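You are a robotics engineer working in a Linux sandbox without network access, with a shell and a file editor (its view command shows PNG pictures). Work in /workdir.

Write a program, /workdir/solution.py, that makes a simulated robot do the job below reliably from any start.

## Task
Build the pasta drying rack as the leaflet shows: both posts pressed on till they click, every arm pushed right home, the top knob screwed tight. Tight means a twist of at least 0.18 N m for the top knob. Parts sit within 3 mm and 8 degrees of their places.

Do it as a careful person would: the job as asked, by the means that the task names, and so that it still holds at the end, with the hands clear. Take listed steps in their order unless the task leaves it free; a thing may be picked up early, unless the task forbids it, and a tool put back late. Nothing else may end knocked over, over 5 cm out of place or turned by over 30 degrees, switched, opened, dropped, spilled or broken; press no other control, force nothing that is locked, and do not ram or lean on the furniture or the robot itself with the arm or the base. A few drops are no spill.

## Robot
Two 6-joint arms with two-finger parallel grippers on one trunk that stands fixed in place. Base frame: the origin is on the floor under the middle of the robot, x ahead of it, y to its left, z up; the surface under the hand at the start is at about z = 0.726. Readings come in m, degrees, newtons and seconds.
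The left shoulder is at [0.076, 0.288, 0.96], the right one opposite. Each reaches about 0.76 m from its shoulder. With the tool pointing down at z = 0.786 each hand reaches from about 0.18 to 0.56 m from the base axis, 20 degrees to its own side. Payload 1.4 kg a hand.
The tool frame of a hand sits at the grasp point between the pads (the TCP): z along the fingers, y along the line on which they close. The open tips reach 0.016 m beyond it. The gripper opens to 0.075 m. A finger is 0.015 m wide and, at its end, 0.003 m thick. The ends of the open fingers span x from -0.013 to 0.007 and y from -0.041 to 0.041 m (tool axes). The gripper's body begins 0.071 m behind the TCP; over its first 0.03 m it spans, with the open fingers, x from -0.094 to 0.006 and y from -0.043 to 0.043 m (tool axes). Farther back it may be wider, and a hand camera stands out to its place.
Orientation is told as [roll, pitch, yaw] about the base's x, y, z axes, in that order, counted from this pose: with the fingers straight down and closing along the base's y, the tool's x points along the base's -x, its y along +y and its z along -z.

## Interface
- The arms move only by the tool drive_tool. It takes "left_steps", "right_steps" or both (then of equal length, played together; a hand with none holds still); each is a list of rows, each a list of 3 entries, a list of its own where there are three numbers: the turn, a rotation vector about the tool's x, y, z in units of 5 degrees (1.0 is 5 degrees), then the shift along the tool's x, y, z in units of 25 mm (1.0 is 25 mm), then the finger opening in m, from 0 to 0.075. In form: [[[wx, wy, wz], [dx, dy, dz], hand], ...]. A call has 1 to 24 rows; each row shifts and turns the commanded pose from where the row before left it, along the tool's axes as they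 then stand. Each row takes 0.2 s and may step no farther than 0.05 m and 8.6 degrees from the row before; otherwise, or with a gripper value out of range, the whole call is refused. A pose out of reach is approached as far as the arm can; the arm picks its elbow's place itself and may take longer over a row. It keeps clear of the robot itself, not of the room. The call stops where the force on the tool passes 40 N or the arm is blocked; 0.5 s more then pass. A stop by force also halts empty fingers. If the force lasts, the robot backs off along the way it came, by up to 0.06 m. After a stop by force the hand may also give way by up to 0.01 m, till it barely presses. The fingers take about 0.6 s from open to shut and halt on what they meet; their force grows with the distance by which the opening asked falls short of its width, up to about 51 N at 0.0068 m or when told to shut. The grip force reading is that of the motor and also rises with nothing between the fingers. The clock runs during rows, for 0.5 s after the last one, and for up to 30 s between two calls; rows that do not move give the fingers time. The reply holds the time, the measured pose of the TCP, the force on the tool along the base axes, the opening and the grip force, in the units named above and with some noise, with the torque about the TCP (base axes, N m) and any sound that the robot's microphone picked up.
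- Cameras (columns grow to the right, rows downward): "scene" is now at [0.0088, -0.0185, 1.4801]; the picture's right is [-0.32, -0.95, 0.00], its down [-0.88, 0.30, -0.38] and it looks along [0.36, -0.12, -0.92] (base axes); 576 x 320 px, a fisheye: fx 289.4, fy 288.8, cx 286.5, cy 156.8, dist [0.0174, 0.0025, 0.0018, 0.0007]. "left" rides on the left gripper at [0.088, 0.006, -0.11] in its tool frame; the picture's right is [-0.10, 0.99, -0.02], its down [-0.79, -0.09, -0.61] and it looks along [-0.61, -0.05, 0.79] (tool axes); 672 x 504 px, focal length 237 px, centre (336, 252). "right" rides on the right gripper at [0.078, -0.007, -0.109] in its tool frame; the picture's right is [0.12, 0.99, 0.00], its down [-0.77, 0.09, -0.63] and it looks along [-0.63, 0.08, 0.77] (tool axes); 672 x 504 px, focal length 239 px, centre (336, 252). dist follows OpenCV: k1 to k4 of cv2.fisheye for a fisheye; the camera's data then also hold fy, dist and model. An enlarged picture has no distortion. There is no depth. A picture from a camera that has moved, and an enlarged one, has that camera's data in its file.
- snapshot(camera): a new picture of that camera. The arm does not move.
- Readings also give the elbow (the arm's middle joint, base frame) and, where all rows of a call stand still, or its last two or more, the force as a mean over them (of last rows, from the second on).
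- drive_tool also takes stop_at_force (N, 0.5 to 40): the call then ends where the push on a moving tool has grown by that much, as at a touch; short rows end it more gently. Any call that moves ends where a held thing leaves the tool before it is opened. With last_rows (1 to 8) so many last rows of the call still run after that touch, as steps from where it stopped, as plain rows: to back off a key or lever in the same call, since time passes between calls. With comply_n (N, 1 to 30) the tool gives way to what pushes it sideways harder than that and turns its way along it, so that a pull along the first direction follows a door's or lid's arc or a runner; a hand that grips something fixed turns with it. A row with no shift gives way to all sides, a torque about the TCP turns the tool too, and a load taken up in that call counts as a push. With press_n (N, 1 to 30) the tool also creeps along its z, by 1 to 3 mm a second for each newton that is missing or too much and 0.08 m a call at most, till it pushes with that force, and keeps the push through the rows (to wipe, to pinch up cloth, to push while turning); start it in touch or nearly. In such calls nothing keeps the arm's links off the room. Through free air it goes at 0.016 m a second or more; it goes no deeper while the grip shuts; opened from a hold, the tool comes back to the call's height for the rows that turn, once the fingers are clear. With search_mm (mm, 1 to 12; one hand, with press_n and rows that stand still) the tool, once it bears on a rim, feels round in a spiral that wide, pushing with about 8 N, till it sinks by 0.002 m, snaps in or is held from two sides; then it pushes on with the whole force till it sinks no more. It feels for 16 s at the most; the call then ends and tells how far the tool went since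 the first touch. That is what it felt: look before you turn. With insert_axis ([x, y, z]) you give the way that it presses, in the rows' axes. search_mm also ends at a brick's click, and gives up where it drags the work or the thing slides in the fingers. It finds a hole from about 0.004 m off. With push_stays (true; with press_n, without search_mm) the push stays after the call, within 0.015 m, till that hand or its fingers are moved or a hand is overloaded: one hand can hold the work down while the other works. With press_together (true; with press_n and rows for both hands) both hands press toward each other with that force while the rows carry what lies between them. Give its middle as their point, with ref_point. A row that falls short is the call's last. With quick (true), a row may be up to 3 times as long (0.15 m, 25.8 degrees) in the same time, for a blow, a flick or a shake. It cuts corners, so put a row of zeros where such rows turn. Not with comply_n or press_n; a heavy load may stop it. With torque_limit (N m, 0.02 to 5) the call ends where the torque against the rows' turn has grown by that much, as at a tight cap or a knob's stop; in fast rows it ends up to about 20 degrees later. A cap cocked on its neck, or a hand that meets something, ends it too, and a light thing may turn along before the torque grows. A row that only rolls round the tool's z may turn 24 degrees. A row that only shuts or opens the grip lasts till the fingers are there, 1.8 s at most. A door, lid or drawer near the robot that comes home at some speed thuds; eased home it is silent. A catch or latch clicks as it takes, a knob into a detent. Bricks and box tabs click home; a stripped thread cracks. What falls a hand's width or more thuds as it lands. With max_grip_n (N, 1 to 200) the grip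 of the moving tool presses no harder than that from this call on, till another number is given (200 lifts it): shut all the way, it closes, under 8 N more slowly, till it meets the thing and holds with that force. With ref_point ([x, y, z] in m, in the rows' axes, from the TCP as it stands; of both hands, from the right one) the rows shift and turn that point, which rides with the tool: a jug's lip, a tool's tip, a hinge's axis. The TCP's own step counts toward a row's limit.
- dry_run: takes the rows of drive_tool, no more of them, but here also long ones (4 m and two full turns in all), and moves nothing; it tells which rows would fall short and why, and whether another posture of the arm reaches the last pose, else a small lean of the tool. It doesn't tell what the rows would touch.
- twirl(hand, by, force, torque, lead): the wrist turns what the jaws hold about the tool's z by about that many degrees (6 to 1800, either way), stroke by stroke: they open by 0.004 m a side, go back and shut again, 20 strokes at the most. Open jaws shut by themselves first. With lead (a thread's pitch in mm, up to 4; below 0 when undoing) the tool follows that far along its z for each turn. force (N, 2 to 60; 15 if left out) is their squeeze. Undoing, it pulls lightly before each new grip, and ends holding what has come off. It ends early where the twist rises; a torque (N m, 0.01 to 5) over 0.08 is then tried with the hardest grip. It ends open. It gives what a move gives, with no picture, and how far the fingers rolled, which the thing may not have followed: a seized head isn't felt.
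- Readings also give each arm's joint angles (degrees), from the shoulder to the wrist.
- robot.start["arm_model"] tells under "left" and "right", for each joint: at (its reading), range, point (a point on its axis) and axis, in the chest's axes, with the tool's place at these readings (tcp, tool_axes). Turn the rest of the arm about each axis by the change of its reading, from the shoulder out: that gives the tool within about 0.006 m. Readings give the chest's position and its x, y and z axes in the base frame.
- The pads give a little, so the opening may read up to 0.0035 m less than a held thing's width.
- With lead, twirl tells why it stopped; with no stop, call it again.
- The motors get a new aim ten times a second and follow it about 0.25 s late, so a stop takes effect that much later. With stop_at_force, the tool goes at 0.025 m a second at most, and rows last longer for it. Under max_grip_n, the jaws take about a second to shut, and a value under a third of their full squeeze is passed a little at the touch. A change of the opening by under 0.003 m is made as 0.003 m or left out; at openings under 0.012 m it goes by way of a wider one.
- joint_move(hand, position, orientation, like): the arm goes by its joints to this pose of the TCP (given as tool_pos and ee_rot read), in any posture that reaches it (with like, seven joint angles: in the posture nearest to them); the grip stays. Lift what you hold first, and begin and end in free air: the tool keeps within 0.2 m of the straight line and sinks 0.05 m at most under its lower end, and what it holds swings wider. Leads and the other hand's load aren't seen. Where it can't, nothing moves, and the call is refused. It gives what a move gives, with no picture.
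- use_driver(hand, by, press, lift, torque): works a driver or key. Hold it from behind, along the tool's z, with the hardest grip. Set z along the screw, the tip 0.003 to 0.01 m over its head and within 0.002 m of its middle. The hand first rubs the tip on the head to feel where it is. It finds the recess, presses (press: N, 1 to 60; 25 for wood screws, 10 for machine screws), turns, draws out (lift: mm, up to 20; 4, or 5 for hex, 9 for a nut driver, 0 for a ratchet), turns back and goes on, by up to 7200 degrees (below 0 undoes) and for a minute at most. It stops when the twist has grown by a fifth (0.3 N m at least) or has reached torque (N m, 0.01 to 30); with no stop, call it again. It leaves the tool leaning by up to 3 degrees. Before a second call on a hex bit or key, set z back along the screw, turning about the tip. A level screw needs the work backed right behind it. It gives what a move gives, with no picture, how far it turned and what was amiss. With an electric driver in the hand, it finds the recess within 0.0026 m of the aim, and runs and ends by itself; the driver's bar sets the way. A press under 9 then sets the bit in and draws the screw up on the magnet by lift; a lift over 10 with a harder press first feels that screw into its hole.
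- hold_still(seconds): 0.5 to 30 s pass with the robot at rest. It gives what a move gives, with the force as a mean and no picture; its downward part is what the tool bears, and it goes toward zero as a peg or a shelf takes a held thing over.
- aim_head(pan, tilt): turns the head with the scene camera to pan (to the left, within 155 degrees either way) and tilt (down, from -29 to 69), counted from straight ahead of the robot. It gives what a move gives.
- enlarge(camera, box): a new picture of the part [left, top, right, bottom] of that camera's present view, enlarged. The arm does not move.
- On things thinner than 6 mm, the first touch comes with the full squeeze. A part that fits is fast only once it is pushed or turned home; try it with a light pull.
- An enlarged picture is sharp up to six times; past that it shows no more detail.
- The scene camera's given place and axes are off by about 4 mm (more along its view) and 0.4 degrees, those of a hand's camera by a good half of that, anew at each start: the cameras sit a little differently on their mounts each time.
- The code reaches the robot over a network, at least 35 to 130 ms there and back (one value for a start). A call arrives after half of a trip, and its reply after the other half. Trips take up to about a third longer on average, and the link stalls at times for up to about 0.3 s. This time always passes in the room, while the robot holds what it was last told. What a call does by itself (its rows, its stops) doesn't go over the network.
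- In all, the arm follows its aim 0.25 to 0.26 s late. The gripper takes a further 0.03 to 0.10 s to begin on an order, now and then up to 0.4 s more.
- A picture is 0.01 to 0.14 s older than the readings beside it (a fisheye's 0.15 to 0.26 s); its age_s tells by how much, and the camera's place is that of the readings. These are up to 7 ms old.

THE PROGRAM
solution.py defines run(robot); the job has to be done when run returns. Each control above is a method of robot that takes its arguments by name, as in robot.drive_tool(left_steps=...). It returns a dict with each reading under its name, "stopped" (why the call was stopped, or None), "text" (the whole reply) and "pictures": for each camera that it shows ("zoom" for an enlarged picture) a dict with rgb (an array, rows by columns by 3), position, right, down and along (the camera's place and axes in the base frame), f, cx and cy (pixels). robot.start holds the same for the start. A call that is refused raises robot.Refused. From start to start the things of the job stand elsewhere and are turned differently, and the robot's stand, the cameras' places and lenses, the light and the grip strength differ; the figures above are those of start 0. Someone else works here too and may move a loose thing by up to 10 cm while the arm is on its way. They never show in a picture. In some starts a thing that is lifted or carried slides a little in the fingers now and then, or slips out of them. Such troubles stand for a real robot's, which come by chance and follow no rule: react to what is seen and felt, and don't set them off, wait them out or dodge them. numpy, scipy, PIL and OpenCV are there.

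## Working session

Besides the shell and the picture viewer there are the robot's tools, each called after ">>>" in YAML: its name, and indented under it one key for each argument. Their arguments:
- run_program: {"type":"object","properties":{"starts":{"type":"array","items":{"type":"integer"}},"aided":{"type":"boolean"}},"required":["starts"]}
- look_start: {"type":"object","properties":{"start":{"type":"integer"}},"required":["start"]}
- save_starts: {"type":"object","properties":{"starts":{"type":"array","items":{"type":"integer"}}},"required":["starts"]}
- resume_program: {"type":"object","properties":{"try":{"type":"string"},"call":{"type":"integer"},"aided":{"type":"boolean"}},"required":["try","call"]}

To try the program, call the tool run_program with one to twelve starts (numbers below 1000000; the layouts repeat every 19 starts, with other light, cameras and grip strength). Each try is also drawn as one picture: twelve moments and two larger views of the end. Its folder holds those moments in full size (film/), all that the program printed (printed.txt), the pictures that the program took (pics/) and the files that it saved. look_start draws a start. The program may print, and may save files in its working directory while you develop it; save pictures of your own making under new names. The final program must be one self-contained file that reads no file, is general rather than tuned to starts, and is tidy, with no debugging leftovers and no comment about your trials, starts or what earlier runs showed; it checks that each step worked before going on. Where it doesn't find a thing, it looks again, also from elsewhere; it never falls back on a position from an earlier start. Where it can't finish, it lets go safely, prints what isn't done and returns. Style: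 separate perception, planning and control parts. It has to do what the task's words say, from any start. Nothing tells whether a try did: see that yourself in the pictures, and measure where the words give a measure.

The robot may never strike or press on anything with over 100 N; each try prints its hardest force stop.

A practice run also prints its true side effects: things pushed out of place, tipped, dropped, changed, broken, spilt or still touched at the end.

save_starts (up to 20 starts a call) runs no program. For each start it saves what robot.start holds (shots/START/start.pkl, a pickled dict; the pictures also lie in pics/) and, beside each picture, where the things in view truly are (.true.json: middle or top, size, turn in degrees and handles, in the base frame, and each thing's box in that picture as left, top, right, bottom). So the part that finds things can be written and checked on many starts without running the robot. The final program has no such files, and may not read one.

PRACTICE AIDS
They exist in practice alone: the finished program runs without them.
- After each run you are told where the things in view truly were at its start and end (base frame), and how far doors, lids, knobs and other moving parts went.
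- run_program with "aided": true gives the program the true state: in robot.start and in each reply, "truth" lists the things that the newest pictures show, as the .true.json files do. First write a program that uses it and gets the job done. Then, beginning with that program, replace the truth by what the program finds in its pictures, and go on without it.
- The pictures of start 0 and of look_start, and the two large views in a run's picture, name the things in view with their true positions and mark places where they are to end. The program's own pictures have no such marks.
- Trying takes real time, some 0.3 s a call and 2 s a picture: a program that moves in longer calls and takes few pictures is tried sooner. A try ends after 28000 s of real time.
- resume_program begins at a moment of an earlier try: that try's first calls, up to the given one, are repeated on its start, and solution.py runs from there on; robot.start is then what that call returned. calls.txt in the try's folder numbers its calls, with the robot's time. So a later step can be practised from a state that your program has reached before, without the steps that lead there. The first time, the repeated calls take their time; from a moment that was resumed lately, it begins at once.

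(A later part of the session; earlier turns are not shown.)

```bash
cd /workdir && ls && df -h . | tail -1 && wc -l src/*.py
```

```text
__pycache__
dev
pics
runs
shots
solution.py
src
start0
view
worlds
/dev/vda        252G   11G   71G  14% /
   212 src/a_geometry.py
   104 src/b_shapes.py
   170 src/c_parts.py
   172 src/c_world.py
   243 src/d_vision.py
   222 src/e_survey.py
   274 src/f_eyes.py
   370 src/g_planning.py
   193 src/h_control.py
   306 src/i_skills.py
   234 src/j_job.py
  2500 total
```

```bash
cd /workdir && cat src/j_job.py
```

```text
# ======================================================================================
# The job
# ======================================================================================


class Job:
    """The leaflet's steps. Each does only what is still undone, so after any trouble the build is simply begun again."""

    def __init__(self, robot):
        self.world = World(robot.start)
        self.link = Link(robot, self.world)
        self.planner = Planner(self.world)
        self.eyes = Eyes(self.link, self.world)
        self.control = Controller(self.link, self.world, self.planner)
        self.skills = Skills(self.world, self.eyes, self.planner, self.control)
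        self.site = None

    def prepare(self):
        """Finds the work, and the errors of the arms and the cameras."""
        world = self.world
        for hand in world.hands:
            self.control.jump(hand, hand.solve(self.planner.rest_pose(hand)))
        self.eyes.aim(0)
        tiles = self.eyes.first_survey()
        if tiles is None:
            raise Trouble("the board and the foot aren't seen")
        sights = {hand: [] for hand in world.hands}
        for hand in world.hands:
            for joints in self.planner.lookouts(hand, 6):
                self.control.travel(hand, joints)
                view = self.eyes.sight(hand, not sights[hand])
                sights[hand] += [view] * (view is not None)
            self.skills.rest(hand)
        result = self.eyes.calibrate(tiles, sights)
        log("calibrated", [len(v) for v in sights.values()], "%.1f" % result.cost, "scale %.4f" % (world.kit.mm / MM), *[(h.zero / DEG).round(1) for h in world.hands], self.eyes.missing())
        self.search()
        self.site = self.planner.site()

    def provide(self, kind, errand, spoken_for=()):
        """A hold by which a loose part of this kind can be brought to a goal. If need be, one is first laid elsewhere."""
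        world, sides = self.world, [hand.side for hand in errand.hands]
        for detours in range(5):
            parts = [part for part in world.loose(kind) if part not in spoken_for]
            parts.sort(key=lambda part: norm(part.middle - self.site[:3, 3]))
            parts = [part for part in parts if np.sign(place(inv(self.site), part.middle)[1]) in sides] or parts
            hold = self.planner.direct(parts, errand)
            cost = hold.cost if hold else np.inf
            detour = self.planner.detour(parts, errand, cost + 2) if cost > Planner.AWKWARD and detours < 4 else None
            if detour is None:
                break
            self.skills.relay(detour)
        if hold is None:
            raise Trouble(f"there is no {kind} that can be taken")
        return hold

    def place_foot(self):
        world = self.world
        if len(world.rack) == 1 and norm(world.foot.world[:2, 3] - self.site[:2, 3]) > 20 * MM:
            errand = Errand(world.hands, [self.site @ turn(2, yaw * DEG) for yaw in range(30, 360, 60)], HOVER * Z)
            self.skills.relay(self.provide("foot", errand))

    def clear_site(self):
        """Lays aside the parts that would be out of reach under the rack's arms."""
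        world = self.world
        for part in world.loose("knob") + world.loose("short post") + world.loose("hub"):
            if norm((part.middle - world.foot.middle)[:2]) < 0.175:
                hold = self.planner.choose(part, self.planner.aside(part, part.world, world.hands), MOVING[part.kind])
                if hold:
                    self.skills.relay(hold)

    def stack(self, kind, under):
        """Sets a post, a hub or the knob on the part under it, and brings it home."""
        world, skills = self.world, self.skills
        if not world.on(under, kind):
            errand = Errand.onto(under, kind, world.kit.seats(kind, under.kind), world.hands)
            hold = self.provide(kind, errand)
            skills.pick(hold)
            mate = skills.present(hold.hand, under, errand)
            skills.enter(mate)
            self.seat(mate, False)
        part, = world.on(under, kind)
        if not part.home:
            self.seat(*skills.regrasp({part: world.hands}), True)
        if not part.home:
            raise Trouble(f"the {kind} doesn't go home")
        return part

    def seat(self, mate, again):
        """A knob has to be tight, and a post has to click, unless it stays right down under a second hard push."""
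        part, skills = mate.part, self.skills
        if part.kind == "knob":
            sure, force = skills.screw(mate), 0
        else:
            force = skills.push(mate, 8 if part.kind == "hub" else 34)
            sure = part.clicked or part.kind == "hub"
        skills.gauge(mate)
        part.home = part.offset[2] < skills.HOME if sure else again and force >= 30 and part.offset[2] < skills.HOME / 2
        save(self, part.kind[:4] + str(len(self.world.rack)))

    def face(self, hub, hole):
        """Turns the rack on its site until this hole faces the left hand."""
        for _ in range(5):
            angle = wrap(heading(self.site[:3, 1]) - heading(hub.world[:3, 0]) - hole * np.pi / 3)
            slide = (self.site - hub.world)[:3, 3] * (1, 1, 0)
            log("face", angle / DEG, slide / MM)
            if abs(angle) < 6 * DEG and norm(slide) < 25 * MM:
                return
            slide *= min(1, 30 * MM / norm(slide))
            goals = [shift(slide) @ hub.world @ turn(2, np.clip(angle, -most * DEG, most * DEG)) for most in (70, 35)]
            hold = self.planner.choose(hub, Errand(self.world.hands, goals, costs=(0, 5)), PRESSING["hub"])
            if hold is None:
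                return
            self.skills.swing(hold)
            self.skills.rest(hold.hand)

    def fetch_arms(self, hub, errands):
        """Has each of these hands bring an arm before its hole. They pick them up at once where there is room."""
        holds = {}
        for hand, errand in errands.items():
            if not hand.held:
                holds[hand] = self.provide("arm", errand, [hold.part for hold in holds.values()])
        if len(holds) == 2 and sum(hand.side * hold.part.middle[1] for hand, hold in holds.items()) > 0.22:
            self.skills.pick(*holds.values())
        for hand in holds:
            if not hand.held:
                self.skills.rest(self.world.other(hand))
                self.skills.pick(holds[hand])
        return [self.skills.present(hand, hub, errand) for hand, errand in errands.items()]

    def pair(self, hub, first):
        """Pushes arms into two opposite holes at once, so that each hand bears the push of the other."""
        world, skills = self.world, self.skills
        self.face(hub, first)
        errands, started = {}, {}
        for hand, hole in zip(world.hands, (first, (first + 3) % 6)):
            if world.arm_in(hub, hole):
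                started[world.arm_in(hub, hole)] = [hand]
            else:
                seats = [world.kit.seats("arm", "hub")[hole] @ turn(2, spin * DEG) for spin in (0, -10, 10)]
                errands[hand] = Errand.onto(hub, "arm", seats, [hand])
        mates = self.fetch_arms(hub, errands)
        for mate in mates:
            skills.enter(mate)
        mates += skills.regrasp(started)
        stalled = skills.work_in(mates, 16 if errands else 22)
        skills.gauge(*mates)
        for mate in mates:
            mate.part.home = stalled and mate.part.offset[2] < skills.HOME
        log("pair", stalled, *[(mate.part.offset / units(1, 1)).round(1) for mate in mates])
        save(self, "pair%d" % len(world.rack))

    def fill(self, hub):
        """Gives a hub its six arms."""
        world = self.world
        for _ in range(7):
            arms = [world.arm_in(hub, hole) for hole in range(6)]
            holes = [hole for hole in range(6) if not all(arm and arm.home for arm in arms[hole % 3::3])]
            if not holes:
                return
            if len(world.rack) == 3:
                self.clear_site()
            self.pair(hub, min(holes, key=lambda k: angle_between((hub.world @ world.kit.mouth(k))[:3, 2], self.site[:3, 1])))
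        raise Trouble("an arm doesn't go home")

    def build(self):
        self.place_foot()
        post = self.stack("long post", self.world.foot)
        self.fill(self.stack("hub", post))
        stub = self.stack("short post", post)
        self.fill(self.stack("hub", stub))
        self.stack("knob", stub)

    def search(self):
        """Looks for parts that are missing: with the head turned, and then from the hands."""
        world, eyes = self.world, self.eyes
        if eyes.missing():
            for pan in (30, -30):
                eyes.aim(pan)
                eyes.complete(Survey(world, eyes.tiles()))
            eyes.aim(0)
        for hand in world.hands:
            for joints in self.planner.lookouts(hand, 4) if eyes.missing() and not hand.held else ():
                self.control.travel(hand, joints)
                view = eyes.sight(hand, False)
                if view:
                    eyes.complete(Survey(world, view[:1]))
            self.skills.rest(hand)

    def recover(self, keep):
        """Gets the hands clear and finds out how things stand. With keep, a hand may hold on to a drying arm."""
        self.planner.failed += self.skills.latest
        self.skills.latest = []
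        for hand in self.world.hands:
            if hand.held or not self.skills.resting(hand):
                self.skills.free(hand, keep and hand.held is not None and hand.held.kind == "arm")
        self.skills.rest(*self.world.hands)
        self.eyes.resurvey()
        self.search()
        log("recovered", self.eyes.missing())

    def undone(self):
        counts = {kind: count - sum(p.kind == kind and p.home for p in self.world.parts) for kind, count in Kit.COUNT.items()}
        return ", ".join(f"{count} x {kind}" for kind, count in counts.items() if count and kind != "foot")

    def work(self):
        """Builds the rack, taking stock after each trouble. Gives up when troubles go on without any headway."""
        setbacks, before = 0, None
        while setbacks < 7:
            try:
                if self.site is None:
                    self.prepare()
                elif setbacks:
                    self.recover(setbacks == 1)
                self.build()
                return
            except (Trouble, ValueError) as trouble:
                say("Trouble:", trouble if isinstance(trouble, Trouble) else __import__("traceback").format_exc())
                save(self, "trouble%d" % DEV["n"])
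                setbacks, before = 1 + setbacks * (self.undone() == before), self.undone()

    def leave(self):
        """Lets go of everything and takes the hands out of the way."""
        for hand in self.world.hands:
            with contextlib.suppress(Trouble, ValueError):
                if hand.held or not self.skills.resting(hand):
                    self.skills.free(hand, False)
                self.skills.rest(hand)


def run(robot):
    job = Job(robot)
    job.work()
    job.leave()
    print(f"Not done, still to be fitted: {job.undone()}." if job.undone() else "The rack is built.")
```

```bash
cd /workdir && cat src/i_skills.py
```

```text
# ======================================================================================
# Control: handling single parts
# ======================================================================================


class Skills:
    """Steps that move and look in turn. Each raises Trouble if it didn't work."""

    HOME, STROKE, TWIST, IDLE_TWIST = 2.2 * MM, 90 * DEG, 0.26, 0.1

    def __init__(self, world, eyes, planner, control):
        self.world, self.eyes, self.planner, self.control = world, eyes, planner, control
        self.latest = []

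    def move(self, hand, T):
        hand.tool.local = np.eye(4)
        self.control.travel(hand, hand.solve(T))

    def resting(self, hand):
        return norm(difference(hand.tool.world, self.planner.rest_pose(hand))[:3]) < 0.03

    def rest(self, *hands):
        for hand in hands:
            if not self.resting(hand):
                self.move(hand, self.planner.rest_pose(hand))

    def take(self, *holds):
        """Closes the fingers on loose parts, or on parts of the rack."""
        busy, self.latest = [hold.hand for hold in holds], list(holds)
        self.rest(*(hand for hand in self.world.hands if hand not in busy and not hand.held))
        for hold in holds:
            log("hold", hold.part.kind, hold.hand.name, "%.1f" % hold.cost, mm(hold.grasp)[2], "tilt %.0f" % (np.arctan2(-hold.grasp[2, 0], hold.grasp[2, 2]) / DEG % 360), "%.0f" % (hold.opening / MM), hold.part.middle)
            hold.part.world, hold.hand.opening = hold.origin, hold.opening
            self.move(hold.hand, hover(hold.part, hold.origin @ hold.grasp))
        if holds[0].part.parent:
            self.check(busy)
        goals = {}
        for hold in holds:
            part = hold.part
            if part.parent is None and not self.eyes.locate(hold.hand, part):
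                raise Trouble(f"the {part.kind} isn't where it was")
            goals[hold.hand] = part.world @ (np.eye(4) if part.kind == "hub" else respun(part.world, hold.origin)) @ hold.grasp
        self.control.glide(goals)
        self.control.settle(goals, units((1.5, 1, 1.5), 2))
        self.control.grip({hand: 0 for hand in goals})
        log("take", part.kind, *[(mm(inv(T) @ hand.tool.world), hand.width) for hand, T in goals.items()])
        missed = [hold for hold in holds if not self.grips(hold.hand, hold.part)]
        if missed:
            self.latest = missed
            raise Trouble(f"the fingers missed the {part.kind}")

    def grips(self, hand, part):
        """Whether the fingers stand as they do on this part. The pads give more on a wide, round one."""
        width = CARRYING[part.kind].width * self.world.kit.mm
        return 0.85 * width - 2 * MM < hand.width < width + 2 * MM

    def let_go(self, *hands):
        self.control.grip({hand: min(Hand.OPEN, hand.width + 16 * MM) for hand in hands})
        for hand in hands:
            hand.held = hand.mate = None
        self.control.glide({hand: self.planner.retreat(hand) for hand in hands})

    def pick(self, *holds):
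        if holds:
            self.take(*holds)
            for hold in holds:
                hold.hand.carry(hold.part)
            self.control.glide({hold.hand: shift(HOVER * Z) @ hold.hand.tool.world for hold in holds})
        for hold in holds:
            self.inspect(hold.hand)

    def inspect(self, hand):
        if not self.grips(hand, hand.held) or not self.eyes.in_hand(hand):
            raise Trouble(f"the {hand.held.kind} has slipped")

    def put_down(self, hand, goal):
        part = hand.held
        tool_at = lambda height: shift(height * Z) @ goal @ inv(part.local)
        unload = {hand: np.r_[-9.81 * Kit.MASS[part.kind] * Z, 0 * Z]}
        self.move(hand, tool_at(HOVER))
        if hand.width < 4 * MM:
            raise Trouble(f"the {part.kind} has slipped")
        self.eyes.in_hand(hand)
        self.control.glide({hand: tool_at(5 * MM)})
        self.control.settle({hand: tool_at(3 * MM)}, tries=3)
        self.control.press({hand: tool_at(-3 * MM)}, unload)
        self.control.press({hand: hand.tool.world}, unload)
        part.attach(None)
        part.world = goal
        self.let_go(hand)

    def relay(self, hold):
        """Lays a loose part elsewhere."""
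        self.pick(hold)
        self.put_down(hold.hand, hold.goal)
        if not self.eyes.locate(hold.hand, hold.part, 3):
            raise Trouble(f"the {hold.part.kind} isn't where it was put")

    def check(self, hands, across=2):
        if not self.eyes.rack(hands, across):
            raise Trouble("the rack isn't as it was")

    def look(self, mate, across=2):
        if not self.grips(mate.hand, mate.part):
            raise Trouble(f"the {mate.part.kind} has slipped")
        if not self.eyes.mating(mate, across):
            self.inspect(mate.hand)
            if not self.eyes.mating(mate, 6):
                raise Trouble(f"the {mate.part.kind} and its seat aren't both seen")

    def align(self, mate):
        """Brings a held part onto the axis of its seat, just short of touching."""
        self.control.glide({mate.hand: mate.tool_at(mate.entry + 6 * MM)})
        for gap_mm in (3, 2, 2, 2):
            self.control.settle({mate.hand: mate.tool_at(mate.entry + gap_mm * MM)}, units((0.6, 0.6, 1.2), 2))
            self.look(mate)
            if norm(mate.offset[:2]) < 0.8 * MM and norm(mate.offset[3:]) < 2.5 * DEG:
                break

    def lean(self, mates, force, ahead, spin=0, twist=0):
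        goals = {mate.hand: mate.tool_at(max(mate.height - ahead, min(mate.height, -3 * MM)), spin) for mate in mates}
        done = self.control.press(goals, {mate.hand: -np.kron((force, twist), mate.home[:3, 2]) for mate in mates})
        log("lean", force, done, *[(mate.offset / units(1, 1)).round(1) for mate in mates], *[mate.hand.force for mate in mates])
        return done

    def present(self, hand, under, errand):
        """Brings the held part before a seat on the part under it. Returns the two as a mate."""
        goal = self.planner.best_goal(hand, errand)
        if goal is None:
            raise Trouble(f"the {hand.held.kind} can't be brought to its seat as it is held")
        mate = Mate(hand, under, errand.seats[[T is goal for T in errand.goals].index(True)])
        self.move(hand, mate.tool_at(mate.entry + STAND_OFF))
        self.inspect(hand)
        return mate

    def enter(self, mate):
        """Starts a part into its seat with a light push and a twist to and fro."""
        hand, hand.mate = mate.hand, mate
        depth, force, wiggle = {"arm": (3.2 * MM, 1.5, 0), "knob": (3.5 * MM, 3, 25 * DEG)}.get(mate.part.kind, (5 * MM, 4, 2 * DEG))
        self.look(mate)
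        for _ in range(4):
            self.align(mate)
            for _ in range(3):
                if mate.height > mate.entry - 2 * MM:
                    step = self.control.correction(hand, mate.tool_at(mate.height - 2.5 * MM), units((0.6, 0.6, 0.8), 2))[-1]
                    self.control.tap({hand: step}, False)
                    log("creep", (mate.offset / units(1, 1)).round(1))
            for _ in range(2):
                for share, spin in ((0, 0), (0.5, wiggle), (1, -wiggle)):
                    if mate.height > mate.entry - depth - 1.5 * MM:
                        self.lean([mate], share * force, 3 * MM, spin)
                self.lean([mate], 0, 0, mate.offset[5])
                self.look(mate, 3)
                if mate.height < mate.entry - depth:
                    hand.origin = None
                    return
        raise Trouble(f"the {mate.part.kind} doesn't go in")

    def push(self, mate, most):
        """Pushes a part along its axis, harder whenever it hardly moves, till it clicks. Returns the force that it came to."""
        force, borne = 2, 0
        with contextlib.suppress(Trouble):
            for _ in range(40):
                before = mate.height
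                if force > most or mate.part.clicked or before < -12 * MM or not self.lean([mate], force, 4 * MM if force < 8 else 2 * MM):
                    break
                force, borne = force + 4 * (before - mate.height < 1.5 * MM), force
            for share in (0.5, 0):
                self.lean([mate], share * borne, 0)
        return borne

    def work_in(self, mates, most):
        """Pushes two opposite arms toward each other and twists them to and fro. Tells whether they stopped under a firm push."""
        force, left, stalled = 12, [np.inf, np.inf], False
        for share in (0.3, 0.65):
            self.lean(mates, share * force, 2 * MM)
        while not stalled and len(left) < 14 and force > 5 and np.ptp([mate.height for mate in mates]) < 25 * MM:
            if all(self.lean(mates, force, 2 * MM, spin * DEG) for spin in (10, -10)):
                left.append(sum(mate.height for mate in mates))
                force, stalled = min(force + 1, most), left[-3] - left[-1] < 2 * MM or left[-2] < -5 * MM
            else:
                force = most = force - 2
        for share in (0.8, 0.4, 0):
            self.lean(mates, share * force, 0)
        return stalled and force >= 10

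    def wind_back(self, mate):
        """Opens the fingers round the knob and swings them back for a new stroke. Returns how far the rack has turned."""
        hand, knob, foot = mate.hand, mate.part, self.world.foot
        facing = lambda: inv(mate.under.world) @ frame(mate.home[:3, 2], mate.home[:3, 3] - hand.kinematics.base, mate.home[:3, 3])
        height, before = mate.height, foot.world
        self.control.grip({hand: hand.width + 14 * MM})
        mate.seat, knob.local = facing(), inv(self.planner.screwing_grasp())
        self.control.glide({hand: mate.tool_at(height, self.STROKE / 2)}, 0.6)
        knob.parent, knob.seat, knob.local = mate.under, mate.seat, mate.seat @ shift(height * Z)
        self.check([hand], 3)
        mate.seat = facing()
        return difference(foot.world, before)[5]

    def regrip(self, mate, spin):
        hand, knob = mate.hand, mate.part
        knob.world = mate.home @ shift(mate.height * Z) @ turn(2, spin)
        goal = {hand: knob.world @ self.planner.screwing_grasp()}
        if spin != self.STROKE / 2:
            self.control.glide(goal)
        self.control.settle(goal, units((1.5, 1, 1.5), 2), 3)
        self.control.grip({hand: 0})
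        knob.attach(hand.tool)
        if not self.grips(hand, knob):
            raise Trouble("the fingers missed the knob")

    def screw(self, mate):
        """Runs the knob down until it sinks no more or the rack turns with it, and then tightens it. Tells whether it is tight."""
        idle, heights, forces = [], [np.inf] * 5, [16, 18, 20]
        while forces and len(idle) < 45:
            turned = self.wind_back(mate)
            heights.append(mate.height)
            if idle and (abs(turned) > 6 * DEG or heights[-6] - heights[-1] < 0.3 * MM):
                self.regrip(mate, 30 * DEG)
                if self.tighten(mate, forces.pop(0), np.median(idle + [self.IDLE_TWIST] * 3)):
                    return True
            else:
                self.regrip(mate, self.STROKE / 2)
                self.lean([mate], 3, 0.5 * MM, -self.STROKE / 2)
                idle.append(mate.hand.torque[2])
                self.lean([mate], 0, 0, mate.offset[5])
        return False

    def tighten(self, mate, force, idle):
        """Bears down so that the rack can't turn, and turns the knob on until the twist has grown enough over the idle one.

        The joints' friction shows in that reading too, so it is believed only after a good way.
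        """
        twists, tight = [], False
        for share in (0.3, 0.65, 1):
            self.lean([mate], share * force, 0, mate.offset[5])
        for spin in range(26, -40, -4):
            if not tight and self.lean([mate], force, 0, spin * DEG, 0.8 * self.TWIST):
                twists.append(mate.hand.torque[2] - idle)
                tight = len(twists) >= 7 and np.mean(twists[-3:]) >= self.TWIST
        log("tighten", force, idle, np.round(twists, 2))
        for share in (1, 0.65, 0.3, 0):
            self.lean([mate], share * force, 0, mate.offset[5])
        return tight

    def release(self, *mates):
        for mate in mates:
            part, height = mate.part, np.clip(mate.height, 0, mate.entry)
            part.parent, part.seat, part.local = mate.under, mate.seat, mate.seat @ shift(height * Z)
        self.let_go(*(mate.hand for mate in mates))

    def gauge(self, *mates):
        """Lets go of parts in their seats, measures how deep they sit, and takes the hands away."""
        hands = [mate.hand for mate in mates]
        self.release(*mates)
        self.check(hands, 4)
        self.rest(*hands)
        if not all(mate.part.gauged and mate.part.offset[2] < self.HOME for mate in mates):
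            self.check([])

    def seize(self, *holds):
        """Takes hold of parts that are in their seats. Returns them as mates."""
        self.take(*holds)
        for hold in holds:
            part, under = hold.part, hold.part.parent
            seat = part.seat @ respun(part.seat, part.local)
            hold.hand.carry(part)
            hold.hand.mate, hold.hand.origin = Mate(hold.hand, under, seat), None
        return [hold.hand.mate for hold in holds]

    def regrasp(self, parts):
        """Takes hold of each of these parts in its seat, with one of the hands given for it."""
        holds = [self.planner.choose(part, Errand(hands, [part.world]), PRESSING[part.kind]) for part, hands in parts.items()]
        if None in holds:
            raise Trouble("a part of the rack can't be reached")
        return self.seize(*holds) if holds else []

    def swing(self, hold):
        """Turns and slides the whole rack by one of its hubs."""
        hand, hub, foot = hold.hand, hold.part, self.world.foot
        mate, = self.seize(hold)
        start = hub.world
        self.control.glide({hand: hold.goal @ inv(hub.local)}, 0.4)
        self.control.settle({hand: hold.goal @ inv(hub.local)}, units(3, 2), 3)
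        self.control.press({hand: hand.tool.world}, {hand: np.zeros(6)})
        went = difference(hub.world, start)
        foot.world = shift(*went[:2], 0) @ foot.world @ turn(2, went[5])
        hub.world = mate.home
        self.release(mate)
        self.check([hand], 5)

    def free(self, hand, keep):
        """Draws a hand back after a trouble. A part in its seat is left there, and any other is laid down unless it is to be kept."""
        part, mate = hand.held, hand.mate
        self.control.press({hand: hand.tool.world}, {hand: np.zeros(6)})
        if part is None or hand.width < 4 * MM:
            self.world.parts = [other for other in self.world.parts if other is not part]
            self.let_go(hand)
        elif hand.origin is None:
            self.release(mate)
        else:
            if mate:
                self.control.glide({hand: shift((mate.entry + STAND_OFF - mate.height) * mate.home[:3, 2]) @ hand.tool.world}, 0.1)
                hand.mate = None
            if not keep:
                self.put_down(hand, self.planner.way_back(hand))
```

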